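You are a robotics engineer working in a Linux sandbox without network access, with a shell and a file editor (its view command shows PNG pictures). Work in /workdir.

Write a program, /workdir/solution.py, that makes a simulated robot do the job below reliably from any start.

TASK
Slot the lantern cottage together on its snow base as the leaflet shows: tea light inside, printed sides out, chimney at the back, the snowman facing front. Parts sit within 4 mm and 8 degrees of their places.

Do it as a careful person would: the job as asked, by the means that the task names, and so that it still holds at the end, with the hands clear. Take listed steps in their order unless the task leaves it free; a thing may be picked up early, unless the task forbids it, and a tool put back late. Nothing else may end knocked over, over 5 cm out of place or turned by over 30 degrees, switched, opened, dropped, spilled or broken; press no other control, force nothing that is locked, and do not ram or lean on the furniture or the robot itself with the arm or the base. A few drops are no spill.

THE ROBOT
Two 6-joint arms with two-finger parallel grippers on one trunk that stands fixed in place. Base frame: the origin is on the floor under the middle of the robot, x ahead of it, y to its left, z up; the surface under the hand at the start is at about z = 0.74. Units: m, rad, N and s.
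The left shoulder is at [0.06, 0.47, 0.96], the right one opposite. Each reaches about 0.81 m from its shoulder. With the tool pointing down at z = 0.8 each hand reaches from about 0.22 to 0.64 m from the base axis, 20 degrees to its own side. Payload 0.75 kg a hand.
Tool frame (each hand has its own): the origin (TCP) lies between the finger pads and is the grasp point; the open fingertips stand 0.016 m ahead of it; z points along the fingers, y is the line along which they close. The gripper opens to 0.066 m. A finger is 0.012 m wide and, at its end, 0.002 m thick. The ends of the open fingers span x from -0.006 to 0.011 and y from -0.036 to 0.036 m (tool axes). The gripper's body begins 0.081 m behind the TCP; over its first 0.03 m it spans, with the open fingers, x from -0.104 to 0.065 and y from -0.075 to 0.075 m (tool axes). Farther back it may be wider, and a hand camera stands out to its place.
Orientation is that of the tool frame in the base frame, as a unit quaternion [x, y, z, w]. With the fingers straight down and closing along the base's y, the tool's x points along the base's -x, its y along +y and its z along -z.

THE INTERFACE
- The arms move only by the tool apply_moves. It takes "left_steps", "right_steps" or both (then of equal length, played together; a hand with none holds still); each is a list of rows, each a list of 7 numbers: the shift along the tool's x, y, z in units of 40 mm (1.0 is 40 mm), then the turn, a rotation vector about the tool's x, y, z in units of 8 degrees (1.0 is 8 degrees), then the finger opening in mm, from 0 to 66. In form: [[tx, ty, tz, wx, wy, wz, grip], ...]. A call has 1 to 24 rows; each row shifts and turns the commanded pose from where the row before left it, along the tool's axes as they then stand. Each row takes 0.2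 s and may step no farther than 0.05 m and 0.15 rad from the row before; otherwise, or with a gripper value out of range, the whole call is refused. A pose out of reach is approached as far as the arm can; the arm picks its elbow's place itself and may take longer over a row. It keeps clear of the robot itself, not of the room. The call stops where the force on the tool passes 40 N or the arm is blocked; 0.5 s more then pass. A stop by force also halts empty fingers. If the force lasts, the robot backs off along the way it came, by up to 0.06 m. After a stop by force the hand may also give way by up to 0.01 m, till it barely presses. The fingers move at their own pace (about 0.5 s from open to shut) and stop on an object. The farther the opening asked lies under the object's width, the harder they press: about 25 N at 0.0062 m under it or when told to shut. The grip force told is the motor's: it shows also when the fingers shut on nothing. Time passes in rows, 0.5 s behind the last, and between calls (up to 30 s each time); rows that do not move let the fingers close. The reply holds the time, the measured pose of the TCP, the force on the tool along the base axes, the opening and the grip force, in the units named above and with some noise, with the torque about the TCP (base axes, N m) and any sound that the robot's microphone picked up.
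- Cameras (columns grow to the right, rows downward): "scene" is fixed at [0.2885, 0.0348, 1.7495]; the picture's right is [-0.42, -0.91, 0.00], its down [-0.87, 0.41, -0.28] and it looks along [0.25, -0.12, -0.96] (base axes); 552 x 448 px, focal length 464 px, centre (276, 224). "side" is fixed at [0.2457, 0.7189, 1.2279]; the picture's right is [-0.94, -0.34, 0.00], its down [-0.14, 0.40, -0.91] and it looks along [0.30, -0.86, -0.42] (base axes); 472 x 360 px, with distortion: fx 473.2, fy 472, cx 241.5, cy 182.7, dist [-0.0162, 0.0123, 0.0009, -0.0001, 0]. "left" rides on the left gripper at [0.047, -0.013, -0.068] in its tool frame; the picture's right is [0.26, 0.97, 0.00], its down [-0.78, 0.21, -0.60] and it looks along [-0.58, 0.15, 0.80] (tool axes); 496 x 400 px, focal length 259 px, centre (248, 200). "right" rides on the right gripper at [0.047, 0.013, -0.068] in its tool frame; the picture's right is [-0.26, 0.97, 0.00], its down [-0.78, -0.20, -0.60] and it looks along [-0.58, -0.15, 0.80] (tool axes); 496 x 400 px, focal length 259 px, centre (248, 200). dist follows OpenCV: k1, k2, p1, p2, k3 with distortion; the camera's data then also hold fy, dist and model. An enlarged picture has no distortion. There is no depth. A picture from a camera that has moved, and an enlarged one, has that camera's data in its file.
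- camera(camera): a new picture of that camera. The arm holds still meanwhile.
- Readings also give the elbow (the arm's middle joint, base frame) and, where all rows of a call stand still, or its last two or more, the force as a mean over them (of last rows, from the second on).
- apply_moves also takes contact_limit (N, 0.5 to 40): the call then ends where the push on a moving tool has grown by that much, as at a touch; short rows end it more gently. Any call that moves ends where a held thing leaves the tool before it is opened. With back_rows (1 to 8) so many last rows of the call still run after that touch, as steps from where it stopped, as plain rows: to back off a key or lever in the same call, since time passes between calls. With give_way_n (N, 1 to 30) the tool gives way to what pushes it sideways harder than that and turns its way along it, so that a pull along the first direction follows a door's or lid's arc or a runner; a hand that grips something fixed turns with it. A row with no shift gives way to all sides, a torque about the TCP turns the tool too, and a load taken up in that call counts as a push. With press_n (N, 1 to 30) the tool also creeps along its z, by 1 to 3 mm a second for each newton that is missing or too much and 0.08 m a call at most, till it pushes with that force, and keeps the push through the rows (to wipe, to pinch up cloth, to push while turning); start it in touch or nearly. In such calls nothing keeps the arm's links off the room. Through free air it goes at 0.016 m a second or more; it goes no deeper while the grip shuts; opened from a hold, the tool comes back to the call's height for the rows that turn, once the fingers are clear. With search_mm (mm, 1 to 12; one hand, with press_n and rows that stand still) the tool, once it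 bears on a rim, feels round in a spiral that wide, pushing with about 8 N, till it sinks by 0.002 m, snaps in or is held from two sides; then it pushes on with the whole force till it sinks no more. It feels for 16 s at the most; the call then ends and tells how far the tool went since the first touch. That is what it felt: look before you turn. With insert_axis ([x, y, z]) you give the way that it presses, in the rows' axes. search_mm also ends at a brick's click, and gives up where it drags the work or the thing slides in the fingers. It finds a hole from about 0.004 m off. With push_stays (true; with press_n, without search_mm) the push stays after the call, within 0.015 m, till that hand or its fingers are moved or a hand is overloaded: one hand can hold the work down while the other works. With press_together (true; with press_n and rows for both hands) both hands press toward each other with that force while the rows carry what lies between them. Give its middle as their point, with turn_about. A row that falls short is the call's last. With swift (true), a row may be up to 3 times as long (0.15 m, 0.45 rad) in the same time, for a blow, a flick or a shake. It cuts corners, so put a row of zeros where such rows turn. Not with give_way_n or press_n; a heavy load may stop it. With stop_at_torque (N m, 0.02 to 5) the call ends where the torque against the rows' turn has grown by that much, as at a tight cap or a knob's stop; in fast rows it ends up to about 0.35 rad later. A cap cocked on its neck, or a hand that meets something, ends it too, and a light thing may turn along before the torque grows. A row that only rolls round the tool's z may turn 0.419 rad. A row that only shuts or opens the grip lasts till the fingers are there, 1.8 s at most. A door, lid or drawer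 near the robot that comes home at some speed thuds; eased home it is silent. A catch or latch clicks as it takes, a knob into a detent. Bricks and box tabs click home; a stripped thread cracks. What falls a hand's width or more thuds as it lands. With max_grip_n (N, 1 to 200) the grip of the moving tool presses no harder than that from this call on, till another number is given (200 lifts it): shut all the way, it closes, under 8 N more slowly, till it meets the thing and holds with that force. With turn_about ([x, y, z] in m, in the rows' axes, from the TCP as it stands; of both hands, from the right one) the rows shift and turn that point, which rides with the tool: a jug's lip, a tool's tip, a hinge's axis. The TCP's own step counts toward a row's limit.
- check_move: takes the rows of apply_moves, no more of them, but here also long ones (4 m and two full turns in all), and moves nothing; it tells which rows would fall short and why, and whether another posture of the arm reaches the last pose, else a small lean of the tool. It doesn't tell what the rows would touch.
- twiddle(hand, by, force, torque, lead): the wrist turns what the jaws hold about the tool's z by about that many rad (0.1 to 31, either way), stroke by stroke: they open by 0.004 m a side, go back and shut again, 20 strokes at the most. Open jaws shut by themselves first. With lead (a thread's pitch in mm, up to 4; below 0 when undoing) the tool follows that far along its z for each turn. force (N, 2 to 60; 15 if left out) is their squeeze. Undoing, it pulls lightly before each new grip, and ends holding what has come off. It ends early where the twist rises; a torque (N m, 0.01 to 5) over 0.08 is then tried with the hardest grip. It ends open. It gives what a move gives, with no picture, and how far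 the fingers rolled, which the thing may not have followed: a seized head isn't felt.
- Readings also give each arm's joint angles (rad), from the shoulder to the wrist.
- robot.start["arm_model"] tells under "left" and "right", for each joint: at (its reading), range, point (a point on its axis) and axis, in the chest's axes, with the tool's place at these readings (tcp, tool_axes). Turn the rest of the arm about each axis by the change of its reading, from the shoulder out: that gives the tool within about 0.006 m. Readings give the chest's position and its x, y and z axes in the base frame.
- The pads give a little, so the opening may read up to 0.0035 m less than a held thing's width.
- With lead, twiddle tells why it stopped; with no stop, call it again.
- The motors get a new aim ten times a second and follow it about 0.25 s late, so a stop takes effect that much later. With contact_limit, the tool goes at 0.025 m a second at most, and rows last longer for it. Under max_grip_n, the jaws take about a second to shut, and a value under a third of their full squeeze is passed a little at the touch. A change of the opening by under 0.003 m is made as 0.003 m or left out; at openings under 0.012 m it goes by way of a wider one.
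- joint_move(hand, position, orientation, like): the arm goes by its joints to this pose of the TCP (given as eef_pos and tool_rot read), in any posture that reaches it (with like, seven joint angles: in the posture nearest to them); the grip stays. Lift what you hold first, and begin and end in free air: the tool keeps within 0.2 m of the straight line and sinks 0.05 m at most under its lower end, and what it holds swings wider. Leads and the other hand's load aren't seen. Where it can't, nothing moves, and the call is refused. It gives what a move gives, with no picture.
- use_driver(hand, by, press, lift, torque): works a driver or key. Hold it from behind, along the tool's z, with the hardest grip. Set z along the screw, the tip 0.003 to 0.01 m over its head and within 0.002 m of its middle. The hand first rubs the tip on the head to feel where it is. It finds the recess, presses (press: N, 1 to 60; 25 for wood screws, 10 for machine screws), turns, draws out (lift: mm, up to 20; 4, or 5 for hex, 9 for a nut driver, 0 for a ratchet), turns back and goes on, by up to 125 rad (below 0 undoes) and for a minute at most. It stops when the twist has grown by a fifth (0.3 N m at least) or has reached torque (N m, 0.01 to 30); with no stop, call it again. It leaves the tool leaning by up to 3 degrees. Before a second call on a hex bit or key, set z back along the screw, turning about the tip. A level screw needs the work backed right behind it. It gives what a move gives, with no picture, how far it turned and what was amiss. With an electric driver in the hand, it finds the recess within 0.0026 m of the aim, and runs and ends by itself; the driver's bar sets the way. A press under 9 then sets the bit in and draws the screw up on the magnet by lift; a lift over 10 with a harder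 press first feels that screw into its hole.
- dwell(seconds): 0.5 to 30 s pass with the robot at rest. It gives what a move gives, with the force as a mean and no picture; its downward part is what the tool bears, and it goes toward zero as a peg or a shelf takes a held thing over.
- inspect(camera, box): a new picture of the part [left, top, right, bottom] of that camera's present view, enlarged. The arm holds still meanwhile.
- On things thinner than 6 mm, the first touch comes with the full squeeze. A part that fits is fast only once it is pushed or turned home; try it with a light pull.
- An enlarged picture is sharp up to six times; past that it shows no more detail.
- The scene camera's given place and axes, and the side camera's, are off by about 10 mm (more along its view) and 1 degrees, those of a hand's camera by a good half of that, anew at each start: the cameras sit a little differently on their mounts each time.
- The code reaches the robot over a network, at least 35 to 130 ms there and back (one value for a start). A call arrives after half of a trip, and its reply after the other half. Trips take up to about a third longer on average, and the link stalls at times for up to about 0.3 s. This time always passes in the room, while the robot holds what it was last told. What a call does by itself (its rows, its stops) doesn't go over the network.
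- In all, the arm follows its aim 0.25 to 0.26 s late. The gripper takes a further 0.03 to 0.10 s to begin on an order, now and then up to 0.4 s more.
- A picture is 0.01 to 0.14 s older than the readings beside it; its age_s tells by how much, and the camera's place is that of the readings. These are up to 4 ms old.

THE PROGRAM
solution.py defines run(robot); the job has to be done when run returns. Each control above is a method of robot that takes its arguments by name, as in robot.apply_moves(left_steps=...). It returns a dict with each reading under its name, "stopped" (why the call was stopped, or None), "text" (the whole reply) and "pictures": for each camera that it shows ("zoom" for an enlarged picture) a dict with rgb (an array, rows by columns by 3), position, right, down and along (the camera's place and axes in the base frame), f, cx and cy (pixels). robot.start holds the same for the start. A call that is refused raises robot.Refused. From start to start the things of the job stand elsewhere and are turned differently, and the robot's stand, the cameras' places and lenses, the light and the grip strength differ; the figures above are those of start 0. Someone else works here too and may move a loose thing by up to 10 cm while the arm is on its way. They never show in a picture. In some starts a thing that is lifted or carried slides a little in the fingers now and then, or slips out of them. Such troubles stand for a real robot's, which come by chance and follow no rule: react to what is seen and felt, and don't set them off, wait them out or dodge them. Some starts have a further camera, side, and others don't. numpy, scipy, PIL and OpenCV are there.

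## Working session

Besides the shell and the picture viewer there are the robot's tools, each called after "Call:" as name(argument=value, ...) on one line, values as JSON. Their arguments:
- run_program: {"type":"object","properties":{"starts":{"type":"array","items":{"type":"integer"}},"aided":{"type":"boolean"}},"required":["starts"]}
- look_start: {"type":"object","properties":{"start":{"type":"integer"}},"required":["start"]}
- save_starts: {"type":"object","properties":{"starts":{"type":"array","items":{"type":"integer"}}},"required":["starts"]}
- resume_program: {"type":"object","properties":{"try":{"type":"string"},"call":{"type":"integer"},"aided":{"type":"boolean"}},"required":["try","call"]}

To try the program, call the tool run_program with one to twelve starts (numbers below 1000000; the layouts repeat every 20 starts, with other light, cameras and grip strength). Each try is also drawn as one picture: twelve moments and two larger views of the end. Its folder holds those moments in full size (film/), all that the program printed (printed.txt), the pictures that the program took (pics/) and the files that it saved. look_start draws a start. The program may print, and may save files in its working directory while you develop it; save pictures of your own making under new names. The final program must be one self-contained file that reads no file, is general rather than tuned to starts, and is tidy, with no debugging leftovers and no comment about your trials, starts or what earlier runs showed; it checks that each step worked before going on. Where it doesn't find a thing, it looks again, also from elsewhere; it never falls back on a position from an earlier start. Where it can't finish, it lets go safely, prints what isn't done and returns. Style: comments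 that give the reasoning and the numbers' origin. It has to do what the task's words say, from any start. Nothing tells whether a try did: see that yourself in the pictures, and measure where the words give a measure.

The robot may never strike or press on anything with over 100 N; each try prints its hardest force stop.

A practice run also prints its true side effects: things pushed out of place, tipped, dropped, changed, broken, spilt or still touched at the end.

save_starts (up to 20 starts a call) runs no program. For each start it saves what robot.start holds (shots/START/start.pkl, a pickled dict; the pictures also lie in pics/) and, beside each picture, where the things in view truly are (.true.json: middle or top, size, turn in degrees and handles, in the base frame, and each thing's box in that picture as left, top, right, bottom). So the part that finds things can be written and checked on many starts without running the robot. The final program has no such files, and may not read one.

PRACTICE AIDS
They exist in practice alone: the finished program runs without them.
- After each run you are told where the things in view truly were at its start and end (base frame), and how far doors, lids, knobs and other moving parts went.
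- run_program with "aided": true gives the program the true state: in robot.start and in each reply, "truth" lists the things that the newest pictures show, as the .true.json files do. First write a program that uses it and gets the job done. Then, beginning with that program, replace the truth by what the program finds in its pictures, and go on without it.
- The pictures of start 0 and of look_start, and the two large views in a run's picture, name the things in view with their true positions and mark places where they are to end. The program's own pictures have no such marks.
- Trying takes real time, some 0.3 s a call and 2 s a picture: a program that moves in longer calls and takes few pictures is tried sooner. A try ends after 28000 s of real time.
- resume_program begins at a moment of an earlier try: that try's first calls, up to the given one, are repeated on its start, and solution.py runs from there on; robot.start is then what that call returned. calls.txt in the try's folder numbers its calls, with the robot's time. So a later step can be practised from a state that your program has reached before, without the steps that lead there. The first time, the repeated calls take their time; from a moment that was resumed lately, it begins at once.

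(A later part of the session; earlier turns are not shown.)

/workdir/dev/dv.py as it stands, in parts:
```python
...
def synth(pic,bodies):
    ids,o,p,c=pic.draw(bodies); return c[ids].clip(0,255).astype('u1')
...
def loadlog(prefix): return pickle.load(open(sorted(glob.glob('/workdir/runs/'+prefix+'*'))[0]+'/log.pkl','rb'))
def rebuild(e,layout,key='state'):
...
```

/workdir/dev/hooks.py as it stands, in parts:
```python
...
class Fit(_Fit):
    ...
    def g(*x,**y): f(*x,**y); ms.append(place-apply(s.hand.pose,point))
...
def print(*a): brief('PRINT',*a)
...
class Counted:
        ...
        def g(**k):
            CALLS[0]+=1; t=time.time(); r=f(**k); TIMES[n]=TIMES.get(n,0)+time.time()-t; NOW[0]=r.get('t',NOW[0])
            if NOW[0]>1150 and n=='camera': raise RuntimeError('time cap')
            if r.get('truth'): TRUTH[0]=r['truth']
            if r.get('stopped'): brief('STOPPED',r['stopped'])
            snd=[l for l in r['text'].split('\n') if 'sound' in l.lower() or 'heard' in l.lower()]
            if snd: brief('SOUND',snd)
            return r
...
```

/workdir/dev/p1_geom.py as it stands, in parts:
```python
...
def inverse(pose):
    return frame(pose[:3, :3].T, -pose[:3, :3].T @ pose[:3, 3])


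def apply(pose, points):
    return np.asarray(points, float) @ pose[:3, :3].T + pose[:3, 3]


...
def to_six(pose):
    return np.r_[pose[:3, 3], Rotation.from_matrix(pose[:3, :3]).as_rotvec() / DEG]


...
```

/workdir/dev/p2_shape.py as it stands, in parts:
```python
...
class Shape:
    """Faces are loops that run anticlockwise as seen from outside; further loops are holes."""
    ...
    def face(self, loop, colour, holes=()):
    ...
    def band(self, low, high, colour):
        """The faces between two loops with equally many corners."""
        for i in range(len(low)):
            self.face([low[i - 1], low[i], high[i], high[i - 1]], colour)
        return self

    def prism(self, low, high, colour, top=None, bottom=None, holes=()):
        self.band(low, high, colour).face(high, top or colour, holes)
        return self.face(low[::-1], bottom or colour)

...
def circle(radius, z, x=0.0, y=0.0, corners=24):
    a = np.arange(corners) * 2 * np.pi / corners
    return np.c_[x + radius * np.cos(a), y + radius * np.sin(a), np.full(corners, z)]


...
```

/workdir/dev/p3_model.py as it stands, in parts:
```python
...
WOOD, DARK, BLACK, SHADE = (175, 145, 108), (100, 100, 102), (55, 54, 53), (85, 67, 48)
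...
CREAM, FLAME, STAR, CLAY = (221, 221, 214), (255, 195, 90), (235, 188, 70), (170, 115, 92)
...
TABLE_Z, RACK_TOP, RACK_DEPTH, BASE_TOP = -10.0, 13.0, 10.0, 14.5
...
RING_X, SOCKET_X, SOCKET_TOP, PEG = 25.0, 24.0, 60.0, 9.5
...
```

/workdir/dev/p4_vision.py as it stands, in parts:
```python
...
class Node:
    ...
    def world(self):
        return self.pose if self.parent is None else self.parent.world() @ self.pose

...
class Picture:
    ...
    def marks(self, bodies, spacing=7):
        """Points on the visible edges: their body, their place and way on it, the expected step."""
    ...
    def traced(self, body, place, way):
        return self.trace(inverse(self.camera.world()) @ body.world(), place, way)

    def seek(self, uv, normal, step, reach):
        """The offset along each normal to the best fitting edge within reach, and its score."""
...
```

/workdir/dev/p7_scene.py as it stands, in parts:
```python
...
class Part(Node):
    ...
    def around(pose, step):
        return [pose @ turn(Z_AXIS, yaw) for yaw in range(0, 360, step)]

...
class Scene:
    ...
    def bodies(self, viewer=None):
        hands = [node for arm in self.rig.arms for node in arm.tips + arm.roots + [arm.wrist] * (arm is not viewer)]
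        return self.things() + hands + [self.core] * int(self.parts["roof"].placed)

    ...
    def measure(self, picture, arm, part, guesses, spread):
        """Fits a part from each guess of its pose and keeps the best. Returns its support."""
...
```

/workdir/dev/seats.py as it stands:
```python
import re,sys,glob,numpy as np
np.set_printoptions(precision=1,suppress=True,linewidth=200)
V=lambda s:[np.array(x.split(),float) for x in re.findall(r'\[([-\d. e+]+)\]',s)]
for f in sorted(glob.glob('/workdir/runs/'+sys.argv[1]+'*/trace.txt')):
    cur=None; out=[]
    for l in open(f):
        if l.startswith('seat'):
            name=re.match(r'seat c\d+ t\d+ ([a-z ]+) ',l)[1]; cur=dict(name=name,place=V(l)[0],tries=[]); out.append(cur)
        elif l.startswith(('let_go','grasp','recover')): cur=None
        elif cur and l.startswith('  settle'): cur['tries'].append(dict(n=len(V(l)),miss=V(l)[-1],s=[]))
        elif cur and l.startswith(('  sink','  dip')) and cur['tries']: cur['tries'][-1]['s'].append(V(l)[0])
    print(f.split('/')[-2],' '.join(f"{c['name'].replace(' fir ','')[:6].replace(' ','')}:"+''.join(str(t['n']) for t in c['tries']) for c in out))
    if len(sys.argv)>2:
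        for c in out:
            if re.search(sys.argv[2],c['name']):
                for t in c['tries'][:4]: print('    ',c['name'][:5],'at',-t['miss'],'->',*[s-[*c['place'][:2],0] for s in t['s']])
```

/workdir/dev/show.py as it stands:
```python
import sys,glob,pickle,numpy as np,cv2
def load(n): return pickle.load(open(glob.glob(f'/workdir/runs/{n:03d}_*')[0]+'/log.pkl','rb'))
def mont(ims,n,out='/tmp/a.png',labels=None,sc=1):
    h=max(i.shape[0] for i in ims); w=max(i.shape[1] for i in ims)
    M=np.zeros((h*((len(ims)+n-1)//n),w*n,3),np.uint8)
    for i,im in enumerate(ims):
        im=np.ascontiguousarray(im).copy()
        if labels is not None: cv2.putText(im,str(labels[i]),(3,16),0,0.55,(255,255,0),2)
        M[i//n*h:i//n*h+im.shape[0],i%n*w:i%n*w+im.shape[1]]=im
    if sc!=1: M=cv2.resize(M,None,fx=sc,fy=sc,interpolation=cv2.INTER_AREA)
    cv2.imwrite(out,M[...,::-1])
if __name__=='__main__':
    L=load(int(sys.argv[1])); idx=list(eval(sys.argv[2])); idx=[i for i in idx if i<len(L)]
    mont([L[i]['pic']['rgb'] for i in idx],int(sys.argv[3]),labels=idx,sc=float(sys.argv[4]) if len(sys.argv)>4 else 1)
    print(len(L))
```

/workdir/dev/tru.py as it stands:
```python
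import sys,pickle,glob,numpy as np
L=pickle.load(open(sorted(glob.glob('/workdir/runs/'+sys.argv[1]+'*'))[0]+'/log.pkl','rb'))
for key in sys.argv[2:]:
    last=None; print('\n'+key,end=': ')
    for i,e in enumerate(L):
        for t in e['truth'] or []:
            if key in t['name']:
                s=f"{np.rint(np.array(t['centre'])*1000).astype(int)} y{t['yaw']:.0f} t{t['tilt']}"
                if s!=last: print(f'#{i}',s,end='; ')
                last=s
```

Call:
run_program(starts=[21,30,3,4,9,12], aided=true)

```text
start 21: the program ran to its end; ended at 650 s after 388 calls; force stops 0; side effects: none; picture: runs/031_start21/film.png
truly, at the start (base frame, m): back gable middle [0.5, 0.245, 0.807], turned -90.0 degrees; door gable middle [0.5, 0.14, 0.807], turned -90.0 degrees; side wall middle [0.42, 0.245, 0.788], turned -90.0 degrees; side wall middle [0.42, 0.15, 0.788], turned -90.0 degrees; tall fir foot middle [0.5, -0.225, 0.786], turned -90.0 degrees; tall fir top middle [0.5, -0.32, 0.801], turned -90.0 degrees; short fir foot middle [0.42, -0.225, 0.78], turned -90.0 degrees; short fir top middle [0.42, -0.32, 0.791], turned -90.0 degrees; picket fence middle [0.33, -0.23, 0.774], turned -90.0 degrees; snowman middle [0.33, -0.32, 0.783], turned -90.0 degrees; battery tea light middle [0.302, 0.137, 0.767], turned -130.0 degrees; snowy roof middle [0.32, 0.23, 0.78], turned -90.0 degrees; chimney middle [0.317, -0.126, 0.764], turned 28.0 degrees; snow base middle [0.42, -0.04, 0.759], turned -90.0 degrees; blue project board middle [0.4, -0.04, 0.751], turned -90.0 degrees
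truly, at the end (base frame, m): back gable middle [0.462, -0.041, 0.809], turned 90.0 degrees; door gable middle [0.399, -0.04, 0.809], turned -90.0 degrees; side wall middle [0.431, -0.001, 0.79], turned 180.0 degrees; side wall middle [0.431, -0.082, 0.79], turned 0.0 degrees; tall fir foot middle [0.431, 0.047, 0.788], turned -90.0 degrees; tall fir top middle [0.43, 0.047, 0.812], turned 0.0 degrees; short fir foot middle [0.42, -0.129, 0.782], turned -90.0 degrees; short fir top middle [0.42, -0.128, 0.803], turned 1.0 degrees; picket fence middle [0.351, 0.02, 0.776], turned -90.0 degrees; snowman middle [0.354, -0.095, 0.785], turned -90.0 degrees; snowy roof middle [0.429, -0.041, 0.849], turned -90.0 degrees; chimney middle [0.453, -0.041, 0.885], turned 90.0 degrees; folded red t-shirt middle [0.395, 0.655, 0.771], turned -89.0 degrees; folded red t-shirt middle [0.405, 0.659, 0.75], turned -91.0 degrees
c388 PRINT The cottage is built.
{'apply_moves': 1921, 'camera': 155, 'inspect': 44} placed 13 real 2251 cpu 127 sim 649 calls 388 pics 106

start 30: the program ran to its end; ended at 707 s after 417 calls; force stops 0; side effects: none; picture: runs/031_start30/film.png
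truly, at the start (base frame, m): back gable middle [0.55, 0.145, 0.807], turned -90.0 degrees; door gable middle [0.55, 0.04, 0.807], turned -90.0 degrees; side wall middle [0.47, 0.145, 0.788], turned -90.0 degrees; side wall middle [0.47, 0.05, 0.788], turned -90.0 degrees; tall fir foot middle [0.55, -0.325, 0.786], turned -90.0 degrees; tall fir top middle [0.55, -0.42, 0.801], turned -90.0 degrees; short fir foot middle [0.47, -0.325, 0.78], turned -90.0 degrees; short fir top middle [0.47, -0.42, 0.791], turned -90.0 degrees; picket fence middle [0.38, -0.33, 0.774], turned -90.0 degrees; snowman middle [0.38, -0.42, 0.783], turned -90.0 degrees; battery tea light middle [0.365, 0.025, 0.767], turned 90.0 degrees; snowy roof middle [0.322, 0.128, 0.78], turned -131.0 degrees; chimney middle [0.345, -0.21, 0.768], turned -90.0 degrees; snow base middle [0.47, -0.14, 0.759], turned -90.0 degrees; blue project board middle [0.45, -0.14, 0.751], turned -90.0 degrees; leaflet middle [0.732, -0.175, 0.873], turned -90.0 degrees
truly, at the end (base frame, m): back gable middle [0.511, -0.146, 0.809], turned 90.0 degrees; door gable middle [0.447, -0.146, 0.809], turned -90.0 degrees; side wall middle [0.479, -0.106, 0.79], turned 180.0 degrees; side wall middle [0.479, -0.186, 0.79], turned 0.0 degrees; tall fir foot middle [0.479, -0.058, 0.788], turned -90.0 degrees; tall fir top middle [0.479, -0.058, 0.812], turned 0.0 degrees; short fir foot middle [0.469, -0.234, 0.782], turned -90.0 degrees; short fir top middle [0.469, -0.234, 0.802], turned 0.0 degrees; picket fence middle [0.399, -0.086, 0.776], turned -90.0 degrees; snowman middle [0.402, -0.201, 0.785], turned -90.0 degrees; battery tea light middle [0.48, -0.146, 0.781], turned 168.0 degrees; snowy roof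 middle [0.477, -0.146, 0.849], turned -90.0 degrees; chimney middle [0.501, -0.146, 0.885], turned -90.0 degrees; folded red t-shirt middle [0.445, 0.555, 0.771], turned -89.0 degrees; blue project board middle [0.434, -0.146, 0.751], turned -90.0 degrees; snow base middle [0.454, -0.146, 0.759], turned -90.0 degrees
c147 regfail 37; c285 regfail 77; c417 PRINT The cottage is built.
{'apply_moves': 2133, 'camera': 172, 'inspect': 43} placed 13 real 2488 cpu 132 sim 706 calls 417 pics 114

start 3: the program ran to its end; ended at 690 s after 401 calls; force stops 0; side effects: none; picture: runs/031_start3/film.png
truly, at the start (base frame, m): back gable middle [0.6, 0.245, 0.807], turned -90.0 degrees; door gable middle [0.6, 0.14, 0.807], turned -90.0 degrees; side wall middle [0.52, 0.245, 0.788], turned -90.0 degrees; side wall middle [0.52, 0.15, 0.788], turned -90.0 degrees; tall fir foot middle [0.6, -0.225, 0.786], turned -90.0 degrees; tall fir top middle [0.6, -0.32, 0.801], turned -90.0 degrees; short fir foot middle [0.52, -0.225, 0.78], turned -90.0 degrees; short fir top middle [0.52, -0.32, 0.791], turned -90.0 degrees; picket fence middle [0.43, -0.23, 0.774], turned -90.0 degrees; snowman middle [0.43, -0.32, 0.783], turned -90.0 degrees; battery tea light middle [0.413, 0.14, 0.767], turned -139.0 degrees; snowy roof middle [0.349, 0.234, 0.778], turned 99.0 degrees; chimney middle [0.395, -0.11, 0.768], turned -90.0 degrees; blue project board middle [0.5, -0.04, 0.751], turned -90.0 degrees; snow base middle [0.52, -0.04, 0.759], turned -90.0 degrees
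truly, at the end (base frame, m): back gable middle [0.561, -0.038, 0.809], turned 90.0 degrees; door gable middle [0.498, -0.039, 0.809], turned -90.0 degrees; side wall middle [0.53, 0.001, 0.79], turned -180.0 degrees; side wall middle [0.53, -0.079, 0.79], turned 1.0 degrees; tall fir foot middle [0.529, 0.049, 0.788], turned -90.0 degrees; tall fir top middle [0.529, 0.048, 0.812], turned 0.0 degrees; short fir foot middle [0.52, -0.127, 0.782], turned -90.0 degrees; short fir top middle [0.519, -0.127, 0.802], turned 0.0 degrees; picket fence middle [0.45, 0.021, 0.776], turned -90.0 degrees; snowman middle [0.453, -0.094, 0.785], turned -90.0 degrees; battery tea light middle [0.531, -0.039, 0.781], turned -93.0 degrees; snowy roof middle [0.529, -0.039, 0.849], turned -90.0 degrees; chimney middle [0.553, -0.038, 0.885], turned -180.0 degrees
c401 PRINT The cottage is built.
{'apply_moves': 2080, 'camera': 158, 'inspect': 43} placed 13 real 2427 cpu 135 sim 690 calls 401 pics 112

start 4: the program ran to its end; ended at 747 s after 430 calls; force stops 0; side effects: none; picture: runs/031_start4/film.png
truly, at the start (base frame, m): back gable middle [0.55, 0.245, 0.807], turned -90.0 degrees; door gable middle [0.55, 0.14, 0.807], turned -90.0 degrees; side wall middle [0.47, 0.245, 0.788], turned -90.0 degrees; side wall middle [0.47, 0.15, 0.788], turned -90.0 degrees; tall fir foot middle [0.55, -0.225, 0.786], turned -90.0 degrees; tall fir top middle [0.55, -0.32, 0.801], turned -90.0 degrees; short fir foot middle [0.47, -0.225, 0.78], turned -90.0 degrees; short fir top middle [0.47, -0.32, 0.791], turned -90.0 degrees; picket fence middle [0.38, -0.23, 0.774], turned -90.0 degrees; snowman middle [0.38, -0.32, 0.783], turned -90.0 degrees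; battery tea light middle [0.365, 0.125, 0.767], turned 90.0 degrees; snowy roof middle [0.322, 0.227, 0.775], turned -30.0 degrees; chimney middle [0.345, -0.11, 0.768], turned -90.0 degrees; snow base middle [0.47, -0.04, 0.759], turned -90.0 degrees; blue project board middle [0.45, -0.04, 0.751], turned -90.0 degrees
truly, at the end (base frame, m): back gable middle [0.511, -0.039, 0.809], turned 91.0 degrees; door gable middle [0.448, -0.04, 0.809], turned -89.0 degrees; side wall middle [0.479, 0.0, 0.79], turned -179.0 degrees; side wall middle [0.48, -0.08, 0.79], turned 1.0 degrees; tall fir foot middle [0.478, 0.047, 0.788], turned -89.0 degrees; tall fir top middle [0.477, 0.047, 0.813], turned 1.0 degrees; short fir foot middle [0.471, -0.128, 0.782], turned -89.0 degrees; short fir top middle [0.471, -0.128, 0.802], turned 1.0 degrees; picket fence middle [0.399, 0.019, 0.776], turned -89.0 degrees; snowman middle [0.404, -0.096, 0.785], turned -89.0 degrees; battery tea light middle [0.48, -0.039, 0.781], turned 76.0 degrees; snowy roof middle [0.48, -0.04, 0.849], turned -89.0 degrees; chimney middle [0.503, -0.039, 0.885], turned 1.0 degrees; folded red t-shirt middle [0.445, 0.655, 0.771], turned -89.0 degrees; folded red t-shirt middle [0.455, 0.659, 0.75], turned -91.0 degrees
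c140 regfail 37; c430 PRINT The cottage is built.
{'apply_moves': 2174, 'camera': 177, 'inspect': 51} placed 13 real 2559 cpu 146 sim 747 calls 430 pics 120

start 9: the program ran to its end; ended at 681 s after 393 calls; force stops 0; side effects: none; picture: runs/031_start9/film.png
truly, at the start (base frame, m): back gable middle [0.55, 0.245, 0.807], turned -90.0 degrees; door gable middle [0.55, 0.14, 0.807], turned -90.0 degrees; side wall middle [0.47, 0.245, 0.788], turned -90.0 degrees; side wall middle [0.47, 0.15, 0.788], turned -90.0 degrees; tall fir foot middle [0.55, -0.225, 0.786], turned -90.0 degrees; tall fir top middle [0.55, -0.32, 0.801], turned -90.0 degrees; short fir foot middle [0.47, -0.225, 0.78], turned -90.0 degrees; short fir top middle [0.47, -0.32, 0.791], turned -90.0 degrees; picket fence middle [0.38, -0.23, 0.774], turned -90.0 degrees; snowman middle [0.38, -0.32, 0.783], turned -90.0 degrees; battery tea light middle [0.392, 0.129, 0.767], turned 154.0 degrees; snowy roof middle [0.37, 0.23, 0.78], turned -90.0 degrees; chimney middle [0.343, -0.137, 0.764], turned 144.0 degrees; snow base middle [0.47, -0.04, 0.759], turned -90.0 degrees; blue project board middle [0.45, -0.04, 0.751], turned -90.0 degrees; leaflet middle [0.724, -0.03, 0.873], turned -89.0 degrees
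truly, at the end (base frame, m): back gable middle [0.513, -0.038, 0.809], turned 90.0 degrees; door gable middle [0.45, -0.038, 0.809], turned -90.0 degrees; side wall middle [0.482, 0.002, 0.79], turned -180.0 degrees; side wall middle [0.482, -0.079, 0.79], turned 0.0 degrees; tall fir foot middle [0.481, 0.05, 0.788], turned -90.0 degrees; tall fir top middle [0.481, 0.05, 0.813], turned 0.0 degrees; short fir foot middle [0.472, -0.126, 0.782], turned -90.0 degrees; short fir top middle [0.472, -0.126, 0.802], turned 0.0 degrees; picket fence middle [0.402, 0.022, 0.776], turned -90.0 degrees; snowman middle [0.405, -0.093, 0.785], turned -89.0 degrees; battery tea light middle [0.482, -0.039, 0.781], turned 170.0 degrees; snowy roof middle [0.481, -0.038, 0.849], turned -90.0 degrees; chimney middle [0.505, -0.038, 0.885], turned -90.0 degrees; folded red t-shirt middle [0.445, 0.655, 0.771], turned -89.0 degrees; folded red t-shirt middle [0.455, 0.659, 0.75], turned -91.0 degrees
c112 regfail 28; c131 regfail 34; c174 regfail 48; c175 regfail 49; c176 regfail 50; c176 PRINT roof: the board isn't seen where it should be; c393 PRINT The cottage is built.
{'apply_moves': 1965, 'camera': 174, 'inspect': 49} placed 13 real 2318 cpu 127 sim 680 calls 393 pics 112

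start 12: the program ran to its end; ended at 685 s after 403 calls; force stops 0; side effects: none; picture: runs/031_start12/film.png
truly, at the start (base frame, m): back gable middle [0.55, 0.245, 0.807], turned -90.0 degrees; door gable middle [0.55, 0.14, 0.807], turned -90.0 degrees; side wall middle [0.47, 0.245, 0.788], turned -90.0 degrees; side wall middle [0.47, 0.15, 0.788], turned -90.0 degrees; tall fir foot middle [0.55, -0.225, 0.786], turned -90.0 degrees; tall fir top middle [0.55, -0.32, 0.801], turned -90.0 degrees; short fir foot middle [0.47, -0.225, 0.78], turned -90.0 degrees; short fir top middle [0.47, -0.32, 0.791], turned -90.0 degrees; picket fence middle [0.38, -0.23, 0.774], turned -90.0 degrees; snowman middle [0.38, -0.32, 0.783], turned -90.0 degrees; battery tea light middle [0.365, 0.125, 0.767], turned 90.0 degrees; snowy roof middle [0.325, 0.234, 0.775], turned -156.0 degrees; chimney middle [0.345, -0.11, 0.768], turned -90.0 degrees; snow base middle [0.47, -0.04, 0.759], turned -90.0 degrees; blue project board middle [0.45, -0.04, 0.751], turned -90.0 degrees
truly, at the end (base frame, m): back gable middle [0.513, -0.048, 0.809], turned 91.0 degrees; door gable middle [0.45, -0.049, 0.809], turned -89.0 degrees; side wall middle [0.481, -0.008, 0.79], turned -179.0 degrees; side wall middle [0.483, -0.089, 0.79], turned 1.0 degrees; tall fir foot middle [0.48, 0.039, 0.788], turned -89.0 degrees; tall fir top middle [0.48, 0.039, 0.812], turned 0.0 degrees; short fir foot middle [0.474, -0.137, 0.782], turned -89.0 degrees; short fir top middle [0.474, -0.137, 0.802], turned 1.0 degrees; picket fence middle [0.401, 0.01, 0.776], turned -89.0 degrees; snowman middle [0.406, -0.105, 0.785], turned -89.0 degrees; battery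 tea light middle [0.483, -0.049, 0.781], turned 173.0 degrees; snowy roof middle [0.483, -0.048, 0.849], turned -89.0 degrees; chimney middle [0.507, -0.048, 0.885], turned -89.0 degrees
c403 PRINT The cottage is built.
{'apply_moves': 2043, 'camera': 158, 'inspect': 45} placed 13 real 2387 cpu 136 sim 684 calls 403 pics 113
```

```bash
cd /workdir && cp solution.py bak/sol_031.py; python3 dev/seats.py 031 "chimney" | cut -c1-200; python3 dev/bias.py 031 "door gable" "back gable" | grep -v "^031"; grep -h "FAIL" runs/031*/trace.txt | cut -c1-80; cat > /tmp/v.py <<'EOF'
exec(open('/workdir/dev/dv.py').read())
A=loadlog('031_start9'); B=loadlog('031_start30'); 
mont([A[i]['overlay'] for i in (28,34,48,49,50)]+[B[77]['overlay']],3)
EOF
python3 /tmp/v.py
```

```text
031_start12 teali:2 doorg:2 backg:3 right:2 leftw:2 roof:2 chimne:3 tallfo:4 shortf:1 tallto:32 shortt:22 snowma:2 fence:23
     chimn at [ 0.1  0.4 -0.5] -> [  0.2   0.1 127.9] [  0.2   0.2 125.2]
031_start21 teali:1 doorg:2 backg:2 right:32 leftw:3 roof:1 chimne:2 tallfo:3 shortf:1 tallto:32 shortt:33 snowma:3 fence:2
     chimn at [-0.1 -0.4  0.4] -> [ -0.8   0.  125.7] [ -0.7   0.  122.7]
031_start3 teali:1 doorg:3 backg:3 right:23 leftw:2 roof:3 chimne:3 tallfo:2 shortf:2 tallto:42 shortt:12 snowma:2 fence:2
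     chimn at [-0.2 -0.4  1. ] -> [ -0.3   1.  125.8]
031_start30 teali:22222 doorg:3 backg:2 right:1 leftw:4 roof:3 chimne:5 tallfo:2 shortf:5 tallto:33 shortt:21 snowma:2 fence:4
     chimn at [ 0.7 -1.   0.6] -> [ -1.1   1.  121.8]
031_start4 teali:2 doorg:6 backg:2 right:2 leftw:1 roof:2 chimne:4 tallfo:3 shortf:4 tallto:323 shortt:33 snowma:2 fence:4
     chimn at [ 0.6 -0.6  0.6] -> [  0.8   0.6 128. ] [  0.6   0.7 126.4] [ -0.2   0.4 120.7]
031_start9 teali:2 doorg:4 backg:2 right:41 leftw:2 roof:3 chimne:3 tallfo:2 shortf:3 tallto:21 shortt:44 snowma:2 fence:2
     chimn at [-0.7  0.8 -1.1] -> [ -0.5  -0.3 127.8] [ -1.6   0.  125. ]
/031_start3 door gable #21[-0.1 -0.2  1.4] y-0.0 t0.8/2; #22[-0.5  0.3  1.3] y0.3 t1.4/2;
/031_start4 door gable #21[ 0.9 -0.4 -2.5] y-0.6 t0.3/0; #22[ 2.2 -0.  -4.9] y-0.7 t0.5/0;
/031_start9 door gable #16[ 0.8 -0.2  0.3] y-0.1 t0.7/0; #17[1.2 0.2 0.9] y0.1 t0.3/0;
door gable [ 0.5 -0.4 -1.2] [0.7 0.4 1.9]
/031_start3 back gable #26[ 0.1 -0.3  1.2] y-0.1 t2.0/3; #27[ 0.2 -0.4 -0.2] y0.3 t1.7/2;
/031_start4 back gable #26[-0.3  0.   0.4] y0.2 t2.7/4; #27[ 0.3 -0.3  0.7] y0.0 t1.4/1;
/031_start9 back gable #21[-0.1  0.5 -0.5] y-0.2 t1.1/1; #22[-0.   0.7  0.8] y-0.0 t0.4/0;
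back gable [ 0.1 -0.3 -0.5] [0.3 0.6 1.6]
  #37 c147 l z2.5 FAIL 0.41/82 dh [0. 0. 0. 0. 0. 0.]
  #77 c285 r z2.5 FAIL 1.00/7 dh [0. 0. 0. 0. 0. 0.]
  #37 c140 l z2.5 FAIL 0.27/57 dh [0. 0. 0. 0. 0. 0.]
  #28 c112 l z2.5 FAIL 0.03/3 dh [0. 0. 0. 0. 0. 0.]
  #34 c131 l z2.5 FAIL 0.37/74 dh [0. 0. 0. 0. 0. 0.]
  #48 c174 l z1.0 FAIL 1.00/9 dh [0. 0. 0. 0. 0. 0.]
  #49 c175 l z1.0 FAIL 1.00/9 dh [0. 0. 0. 0. 0. 0.]
  #50 c176 l z1.0 FAIL 1.00/9 dh [0. 0. 0. 0. 0. 0.]
```

View /tmp/a.png

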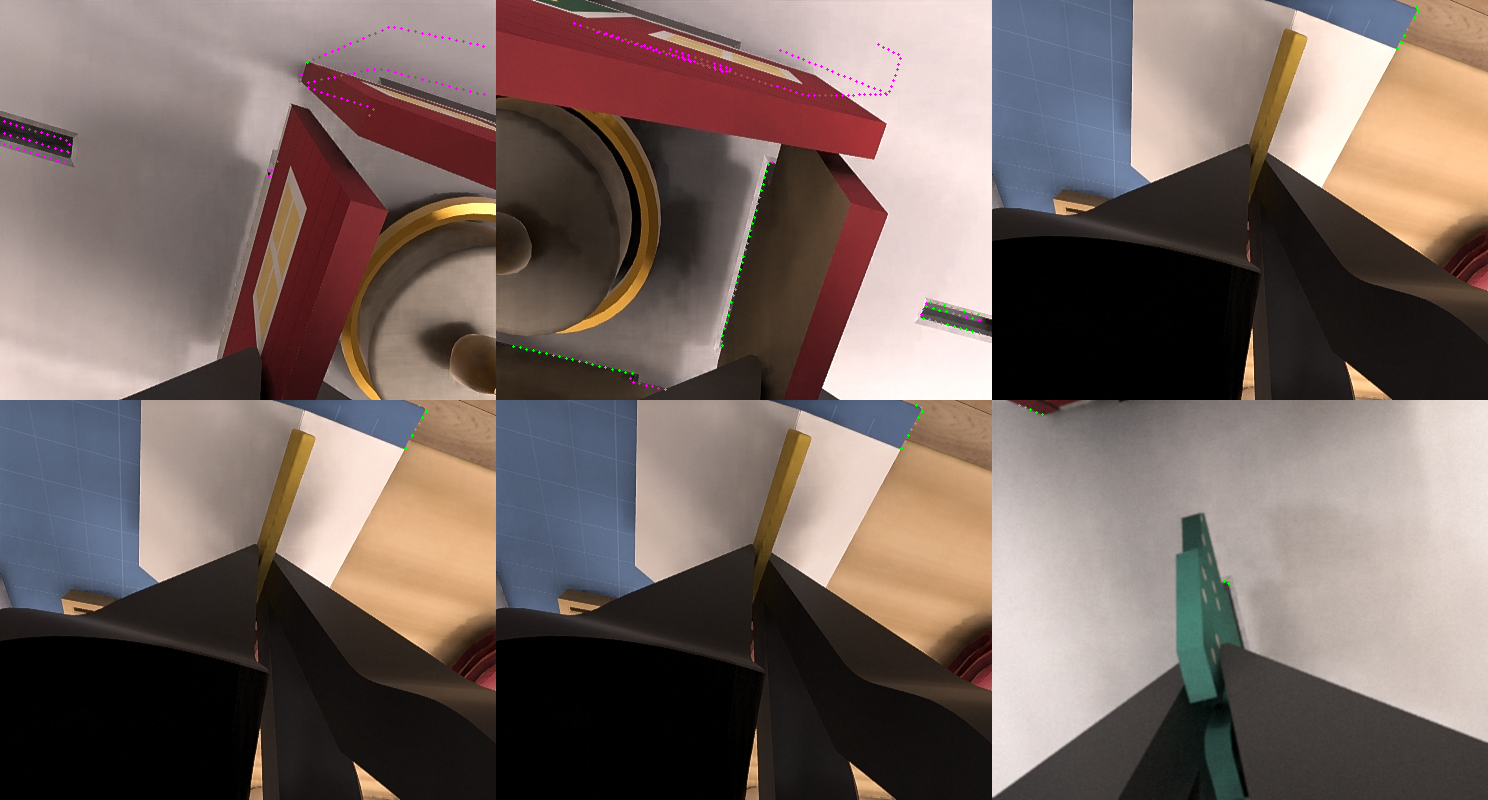

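```bash
cd /workdir && awk '/seat.*door gable/{f=1} f{print; n++} n>72{exit}' runs/031_start9/trace.txt | grep -v "travel\|set_grip" | cut -c1-170; python3 dev/tru.py 031_start9 "door gable" | cut -c1-700;  python3 dev/seats.py 031_start30 "tea"; grep "tea light 0\." runs/031_start30/trace.txt | cut -c1-150; python3 dev/tru.py 031_start30 "tea light" | cut -c1-500
```

```text
seat c55 t101 door gable [-6.  -0.2 14.5]
  #16 c57 l z1.0 ok 0.97/173 dh [0.3 0.2 0.9 0.  0.1 0. ] | door gable 0.81/30 [-0.  -0.  -0.1  0.   0.   0. ]
  #17 c59 l z2.5 ok 0.70/62 dh [ 0.3  0.   0.1  0.   0.  -0. ] | door gable 0.68/64 [ 0.4 -0.1 -0.1 -0.1 -0.2  0.2]
  settle c63 True [ 0.8 -1.7 -0.5] [-0.  -0.9  0.4] [-0.1  1.7 -0.7] [0.  0.4 0.9]
  sink c64 9.0 -> [-5.5 -0.2  8. ] F [-6.3  7.4  0.7]
  sink c65 4.0 -> [-4.9 -0.5  6.4] F [-7.4  9.1  4.2]
let_go c66 t119 err [-0.5  0.1 -0.7 -0.2 -0.2 -0.3]
  #18 c70 l z1.0 ok 0.89/225 dh [-0.2  0.  -0.2 -0.1 -0.1  0. ] | door gable 0.96/23 [-0.2  0.1 -0.   0.  -0.7  0.1]
  sits c70 door gable True [ 0.8 -0.1  0.1 -0.   0.7 -0.1]
grasp c70 t123 back gable lean 0
  #19 c73 l z1.0 ok 0.90/213 dh [ 3.1  0.1 -0.2  0.5 -0.1 -0. ] | back gable 0.96/67 [-0.2  0.1  0.  -0.  -3.8 -0. ]
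  #20 c77 l z1.0 ok 0.89/184 dh [-0.1 -0.1 -0.1 -0.1 -0.  -0.1] | back gable 0.95/40 [ 0.1 -0.   0.1 -0.  -0.1  0.1]
seat c77 t139 back gable [57.2 -0.2 14.5]
  #21 c80 l z1.0 ok 0.91/135 dh [0.6 0.3 1.1 0.1 0.2 0.2] | back gable 0.98/53 [-0.  -0.1  0.  -0.1  0.   0. ]
  #22 c82 l z2.5 ok 0.82/124 dh [ 0.2  0.2 -1.1  0.1 -0.  -0.1] | back gable 0.96/132 [-0.  -0.1  0.4 -0.   0.   0.1]
  settle c84 True [ 0.2 -0.1 -2.1] [ 0.1  0.2 -0. ]
  sink c85 9.0 -> [56.5 -0.9  8.3] F [-8.   7.2 -0.4]
  sink c86 4.2 -> [56.9 -1.   6.6] F [-7.2  6.2  2.5]
  sink c87 2.5 -> [58.3 -1.   6.6] F [-9.4  9.5  5.4]
let_go c88 t157 err [-0.5 -0.2 -1.8 -0.1 -0.1 -0.1]
  #23 c92 l z1.0 ok 0.93/221 dh [ 0.1  0.6 -0.3  0.1 -0.1  0. ] | back gable 0.95/53 [-0.4 -0.1  0.  -0.1 -0.8 -0.1]
  sits c92 back gable True [-0.9  0.1  0.  -0.  -0.8  0.1]
grasp c92 t162 right wall lean 0
  #24 c94 l z1.0 ok 0.90/336 dh [ 0.6 -0.5 -0.3 -0.1  0.1 -0. ] | right wall 0.92/57 [ 0.4  0.1  0.  -0.   0.2 -0.1]
  #25 c98 l z1.0 ok 0.93/163 dh [-0.3 -0.3  0.1 -0.1  0.   0. ] | right wall 0.94/49 [ 0.8 -0.2  0.4 -0.2 -0.7  0.2]
seat c98 t173 right wall [ 25.8 -40.8  14.5]
  #26 c102 l z1.0 ok 0.92/322 dh [ 0.9 -0.7  1.8  0.   0.1 -0.1] | right wall 0.71/37 [ 0.1 -0.3  0.2 -0.3 -0.1  0. ]
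  #27 c104 l z2.5 ok 0.90/111 dh [-1.   0.1 -0.1  0.1  0.  -0. ] | right wall 0.63/80 [ 0.1 -0.1  0.2 -0.1 -0.1 -0. ]
  settle c108 True [ 0.  -3.   0.3] [0.7 1.9 1. ] [-0.9  1.4  0.4] [0.2 0.4 0.3]
  sink c109 9.0 -> [ 25.4 -41.4  12.7] F [-9.6 10.7  5.4]
  sink c110 3.0 -> [ 26.2 -41.9  12.2] F [-10.5  10.7   9.2]
  #28 c112 l z2.5 FAIL 0.03/3 dh [0. 0. 0. 0. 0. 0.]
*** regfail 28
  #29 c113 l z1.0 ok 0.54/137 dh [-0.3 -0.5 -1.4  0.  -0.   0.1] | right wall 0.61/31 [-0.  -0.1  0.  -0.1  0.  -0. ]
  settle c114 True [ 0.  -0.7 -1.1]
  sink c115 9.0 -> [ 25.7 -39.5   9.2] F [-2.6  4.8  2.2]
  sink c116 5.2 -> [ 26.1 -40.1   6.9] F [-8.3  9.3  4.5]
  sink c117 2.9 -> [ 26.3 -40.9   6.6] F [-10.9  10.9   8.2]
let_go c117 t205 err [-1.4  0.9 -1.1 -0.8 -1.  -0.8]
  #30 c121 l z1.0 ok 0.64/193 dh [ 0.1 -0.2 -0.8  0.  -0.1  0.1] | right wall 0.89/41 [-0.3 -0.2  0.  -0.2 -0.3  0.2]
  sits c121 right wall True [-0.3  0.4 -0.  -0.3  0.2 -0.3]
grasp c121 t210 left wall lean 0
  #31 c123 l z1.0 ok 0.92/247 dh [-0.9  0.4 -0.   0.3 -0.   0.1] | left wall 0.88/53 [ 0.1  0.3  0.  -0.1 -0.  -0.1]
  #32 c127 l z1.0 ok 0.96/277 dh [ 0.1 -0.1  0.4  0.1  0.1  0. ] | left wall 0.71/34 [-0.3  0.5 -1.4 -0.  -0.1 -0.2]
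seat c127 t223 left wall [25.4 40.5 14.5]
  #33 c129 l z1.0 ok 0.91/337 dh [ 1.3  0.   0.3 -0.   0.2 -0.1] | left wall 0.95/54 [ 0.1 -0.   0.2  0.1 -0.   0.1]
  #34 c131 l z2.5 FAIL 0.37/74 dh [0. 0. 0. 0. 0. 0.]
*** regfail 34
  #35 c132 l z1.0 ok 0.74/161 dh [-0.2 -0.4  0.5  0.  -0.  -0. ] | left wall 0.79/46 [-0.   0.2  0.2  0.2  0.   0. ]
  settle c134 True [ 1.4 -1.3  1.2] [-0.   0.8 -1.1]
  sink c135 9.0 -> [26.  39.  11.5] F [-7.8  7.7  5. ]
  sink c136 7.5 -> [25.9 39.3  5. ] F [-9.7  9.   6.5]
let_go c136 t239 err [-0.9  1.8  0.5 -0.9 -0.7 -0. ]
  #36 c140 l z1.0 ok 0.91/267 dh [-0.6  0.1 -0.4 -0.2  0.1 -0.1] | left wall 0.91/48 [0.3 0.4 0.  0.1 0.1 0.1]
  sits c140 left wall True [-0.1  0.2 -0.  -0.2  0.1 -0. ]
review c140 t243 
  #37 c142 l z1.0 ok 0.81/352 dh [ 0.5  0.7 -0.1  0.2 -0.2  0.2]

door gable: #0 [550 140 807] y-90 t0; #7 [480 268 807] y-89 t0; #15 [479 269 834] y-89 t0; #16 [397  87 833] y-89 t0; #17 [395  87 821] y-89 t0; #18 [392  87 809] y-89 t5; #28 [395  87 809] y-89 t0; #36 [391  87 809] y-89 t5; #42 [396  87 809] y-89 t0; #61 [395  87 809] y-89 t1; #66 [ 387 -163  809] y-90 t0; #72 [ 387 -163  809] y-91 t0; #101 [ 387 -162  809] y-91 t0; #107 [450 -38 809] y-90 t0; 
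031_start30 teali:22222 doorg:3 backg:2 right:1 leftw:4 roof:3 chimne:5 tallfo:2 shortf:5 tallto:33 shortt:21 snowma:2 fence:4
     tea l at [ 0.1  0.  -1.5] -> [ 1.3 -0.7 19. ]
     tea l at [0.6 0.  0.6] -> [ 1.2 -0.1 18.5] [ 1.4 -0.6 18.1]
     tea l at [-0.5  0.9 -0.2] -> [ 0.9  0.2 17.7] [ 1.   0.2 17.7]
     tea l at [-0.9  0.7 -1.3] -> [ 1.5 -0.3 18.2] [ 1.6 -0.8 17.9]
  #9 c35 l z1.0 ok 0.76/109 dh [ 1.  -0.8 -2.2  0.5  0.2 -0.2] | tea light 0.71/47 [-1.1  0.   0.1  0.  -0.  -0.7]
  #10 c40 l z1.0 ok 0.74/111 dh [ 0.5 -0.5 -0.6  0.3  0.1  0.1] | tea light 0.80/66 [ 1.   0.5  3.7  0.1 -0.1 -0. ]
  #11 c42 l z1.0 ok 0.97/277 dh [-1.7 -4.2  3.6 -0.4 -0.8  0.2] | tea light 0.61/43 [ 0.2  0.1  0.2  0.1 -0.2 -0. ]
  #12 c44 l z1.0 ok 0.97/272 dh [-0.1 -0.3 -0.3 -0.  -0.1  0. ] | tea light 0.66/46 [ 1.3  0.7  0.5  1.7 -2.9  0. ]
  #13 c49 l z1.0 ok 0.97/264 dh [ 0.4 -0.5  0.2 -0.1 -0.   0.1] | tea light 0.53/41 [ 1.6  0.8  0.5  2.2 -3.8  0. ]
  #14 c51 l z1.0 ok 0.96/265 dh [-0.1 -0.1  0.2  0.  -0.1 -0.1] | tea light 0.54/43 [ 0.1 -0.   0.2 -0.1  0.2 -0. ]
  #15 c57 l z1.0 ok 0.96/271 dh [ 0.   0.2 -0.2 -0.  -0.   0.1] | tea light 0.56/44 [-0.1 -0.  -0.1 -0.4  0.7  0. ]
  #16 c63 l z1.0 ok 0.97/272 dh [ 0.1  0.2 -0.1  0.  -0.  -0. ] | tea light 0.53/39 [-0.2 -0.1  0.1 -0.3  0.4  0. ]
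  #17 c69 l z1.0 ok 0.97/270 dh [ 0.1  0.  -0.  -0.   0.   0.1] | tea light 0.61/43 [-1.3 -0.7 -0.3 -1.9  3.3 -0. ]
  #18 c77 l z1.0 ok 0.97/375 dh [ 0.3 -0.1 -0.1  0.1  0.   0. ] | tea light 0.71/25 [ 0.5 -0.8  0.2  0.4 -0.1 -0.2]

tea light: #0 [365  25 767] y90 t0; #7 [296 256 767] y90 t0; #10 [295 255 799] y90 t0; #11 [421  90 792] y167 t0; #12 [424  91 790] y167 t1; #13 [426  87 790] y167 t1; #14 [426  89 789] y167 t8; #15 [427  87 790] y167 t9; #16 [426  88 792] y167 t9; #17 [427  87 790] y168 t9; #18 [426  90 781] y167 t0; #67 [ 453 -185  781] y167 t0; #109 [ 480 -146  781] y168 t0; 
```

```bash
cd /workdir && cat > /tmp/v.py <<'EOF'
exec(open('/workdir/dev/dv.py').read())
B=loadlog('031_start30'); ims=[]
for i in (10,11,12,13):
    sc,arm,pic=rebuild(B[i],30,'after'); part=sc.parts['tea light']
    p=pic.around(apply(part.world(),[0,0,8]),62); big=Picture(dict(rgb=cv2.resize(p.rgb,None,fx=3,fy=3,interpolation=cv2.INTER_CUBIC),f=p.f*3,cx=(p.centre[0]+.5)*3,cy=(p.centre[1]+.5)*3),p.camera)
    im=np.ascontiguousarray(big.rgb).copy()
    for b,pl,w,s in pic.marks(sc.bodies(arm)):
        if b is part:
            _,uv,nm=pic.traced(b,pl,w); off,q=pic.seek(uv,nm,s,3)
            for u,o,qq in zip(big.traced(b,pl,w)[1],off,q): cv2.circle(im,tuple(np.rint(u).astype(int)),2,(0,200,255) if abs(o)<1.5 and qq>.25 else (255,0,0),-1)
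    ims.append(im); ims.append(synth(big,sc.bodies(arm)))
mont(ims[::2]+ims[1::2],4)
EOF
python3 /tmp/v.py
```

```text
(no output)
```

View /tmp/a.png

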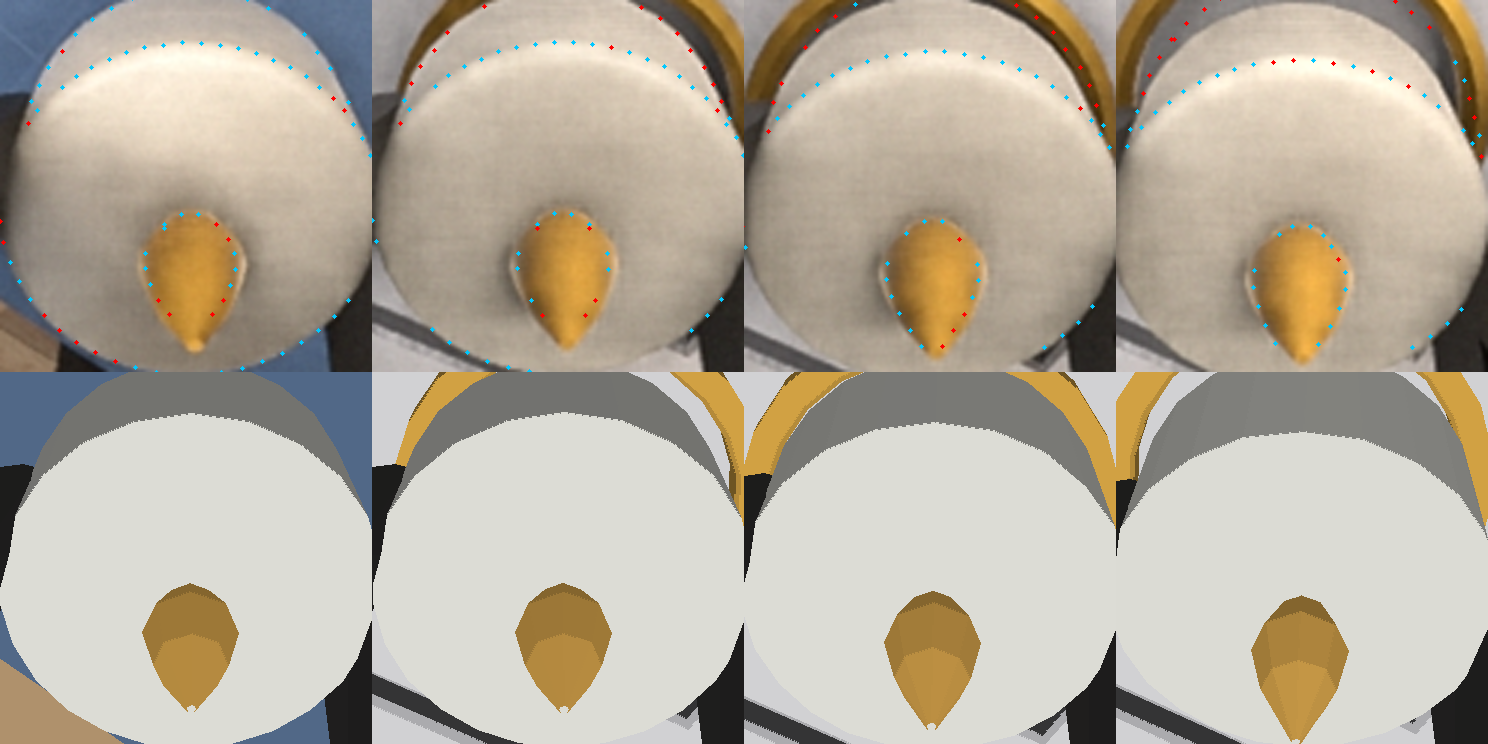

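```bash
cd /workdir && cat > /tmp/v.py <<'EOF'
exec(open('/workdir/dev/dv.py').read())
np.set_printoptions(precision=1)
def light(k):
    shape = Shape().prism(circle(18, 0), circle(18, 17), tuple(np.multiply(CREAM,k)),top=CREAM)
    flame = [circle(r, z, corners=8) for r, z in ((2.3, 17), (4.3, 22), (3.2, 27), (0.4, 33))]
    for low, high in zip(flame, flame[1:]): shape.band(low, high, FLAME)
    return shape
rows={}
for d in sorted(glob.glob('/workdir/runs/031*/log.pkl')+glob.glob('/workdir/runs/029*/log.pkl')):
    L=pickle.load(open(d,'rb')); lay=int(d.split('start')[1].split('/')[0])
    es=[(i,e) for i,e in enumerate(L) if e.get('measure',{}).get('part')=='tea light']
    es=es[:4]+es[-1:]
    for k,fl in ((1,0),(1.6,0),(1.6,1)):
        last=None
        for n,(i,e) in enumerate(es):
            sc,arm,pic=rebuild(e,lay,'after'); part=sc.parts['tea light']; part.shape=light(k)
            if fl: sc.ring.shape.face(circle(19,BASE_TOP+.1,RING_X),DARK)
            m=e['measure']; g=m['guesses'] if n not in (2,3) else [last]
            sh,h=sc.measure(pic,arm,part,g,m['spread']); last=part.pose
            rows.setdefault((k,fl,n),[]).append([sh,h,*np.abs(to_six(inverse(g[0])@part.pose))])
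for key,v in sorted(rows.items(),key=lambda x:(x[0][2],x[0])): v=np.array(v); print(key,'share %.2f min %.2f hits %d'%(v[:,0].mean(),v[:,0].min(),v[:,1].mean()),'mean',v[:,2:7].mean(0),'max',v[:,2:7].max(0))
EOF
python3 /tmp/v.py
```

```text
(1, 0, 0) share 0.90 min 0.69 hits 51 mean [0.5 0.2 0.1 0.  0. ] max [1.3 0.6 0.1 0.  0.1]
(1.6, 0, 0) share 0.91 min 0.67 hits 41 mean [0.6 0.2 0.1 0.  0. ] max [1.6 0.5 0.1 0.1 0.1]
(1.6, 1, 0) share 0.91 min 0.67 hits 41 mean [0.6 0.2 0.1 0.  0. ] max [1.6 0.5 0.1 0.1 0.1]
(1, 0, 1) share 0.84 min 0.69 hits 62 mean [0.6 0.6 1.6 0.2 0.1] max [1.  1.2 3.7 0.4 0.2]
(1.6, 0, 1) share 0.84 min 0.75 hits 50 mean [0.5 0.6 1.7 0.4 0.2] max [1.  1.1 3.7 0.8 0.5]
(1.6, 1, 1) share 0.84 min 0.75 hits 50 mean [0.5 0.6 1.7 0.4 0.2] max [1.  1.1 3.7 0.8 0.5]
(1, 0, 2) share 0.50 min 0.35 hits 29 mean [0.1 0.1 0.1 0.3 0.2] max [0.2 0.2 0.3 0.7 0.4]
(1.6, 0, 2) share 0.75 min 0.61 hits 23 mean [0.1 0.1 0.1 0.3 0.3] max [0.3 0.3 0.3 0.9 1. ]
(1.6, 1, 2) share 0.82 min 0.74 hits 34 mean [0.1 0.1 0.1 0.3 0.2] max [0.2 0.2 0.3 1.  1.4]
(1, 0, 3) share 0.43 min 0.18 hits 39 mean [0.4 0.4 0.4 0.8 0.8] max [1.3 1.3 1.8 2.  2.9]
(1.6, 0, 3) share 0.66 min 0.47 hits 31 mean [0.1 0.1 0.3 0.7 0.6] max [0.2 0.4 1.  2.  2.1]
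(1.6, 1, 3) share 0.74 min 0.63 hits 52 mean [0.1 0.1 0.3 0.6 0.5] max [0.2 0.3 1.2 1.7 1.6]
(1, 0, 4) share 0.73 min 0.51 hits 26 mean [0.3 0.7 0.1 0.4 0.2] max [0.9 0.9 0.3 0.7 0.7]
(1.6, 0, 4) share 0.82 min 0.63 hits 16 mean [0.4 0.5 0.1 0.4 0.2] max [1.  1.  0.3 0.5 0.5]
(1.6, 1, 4) share 0.85 min 0.72 hits 21 mean [0.4 0.6 0.2 0.3 0.2] max [1.  1.2 0.3 0.6 0.6]
```

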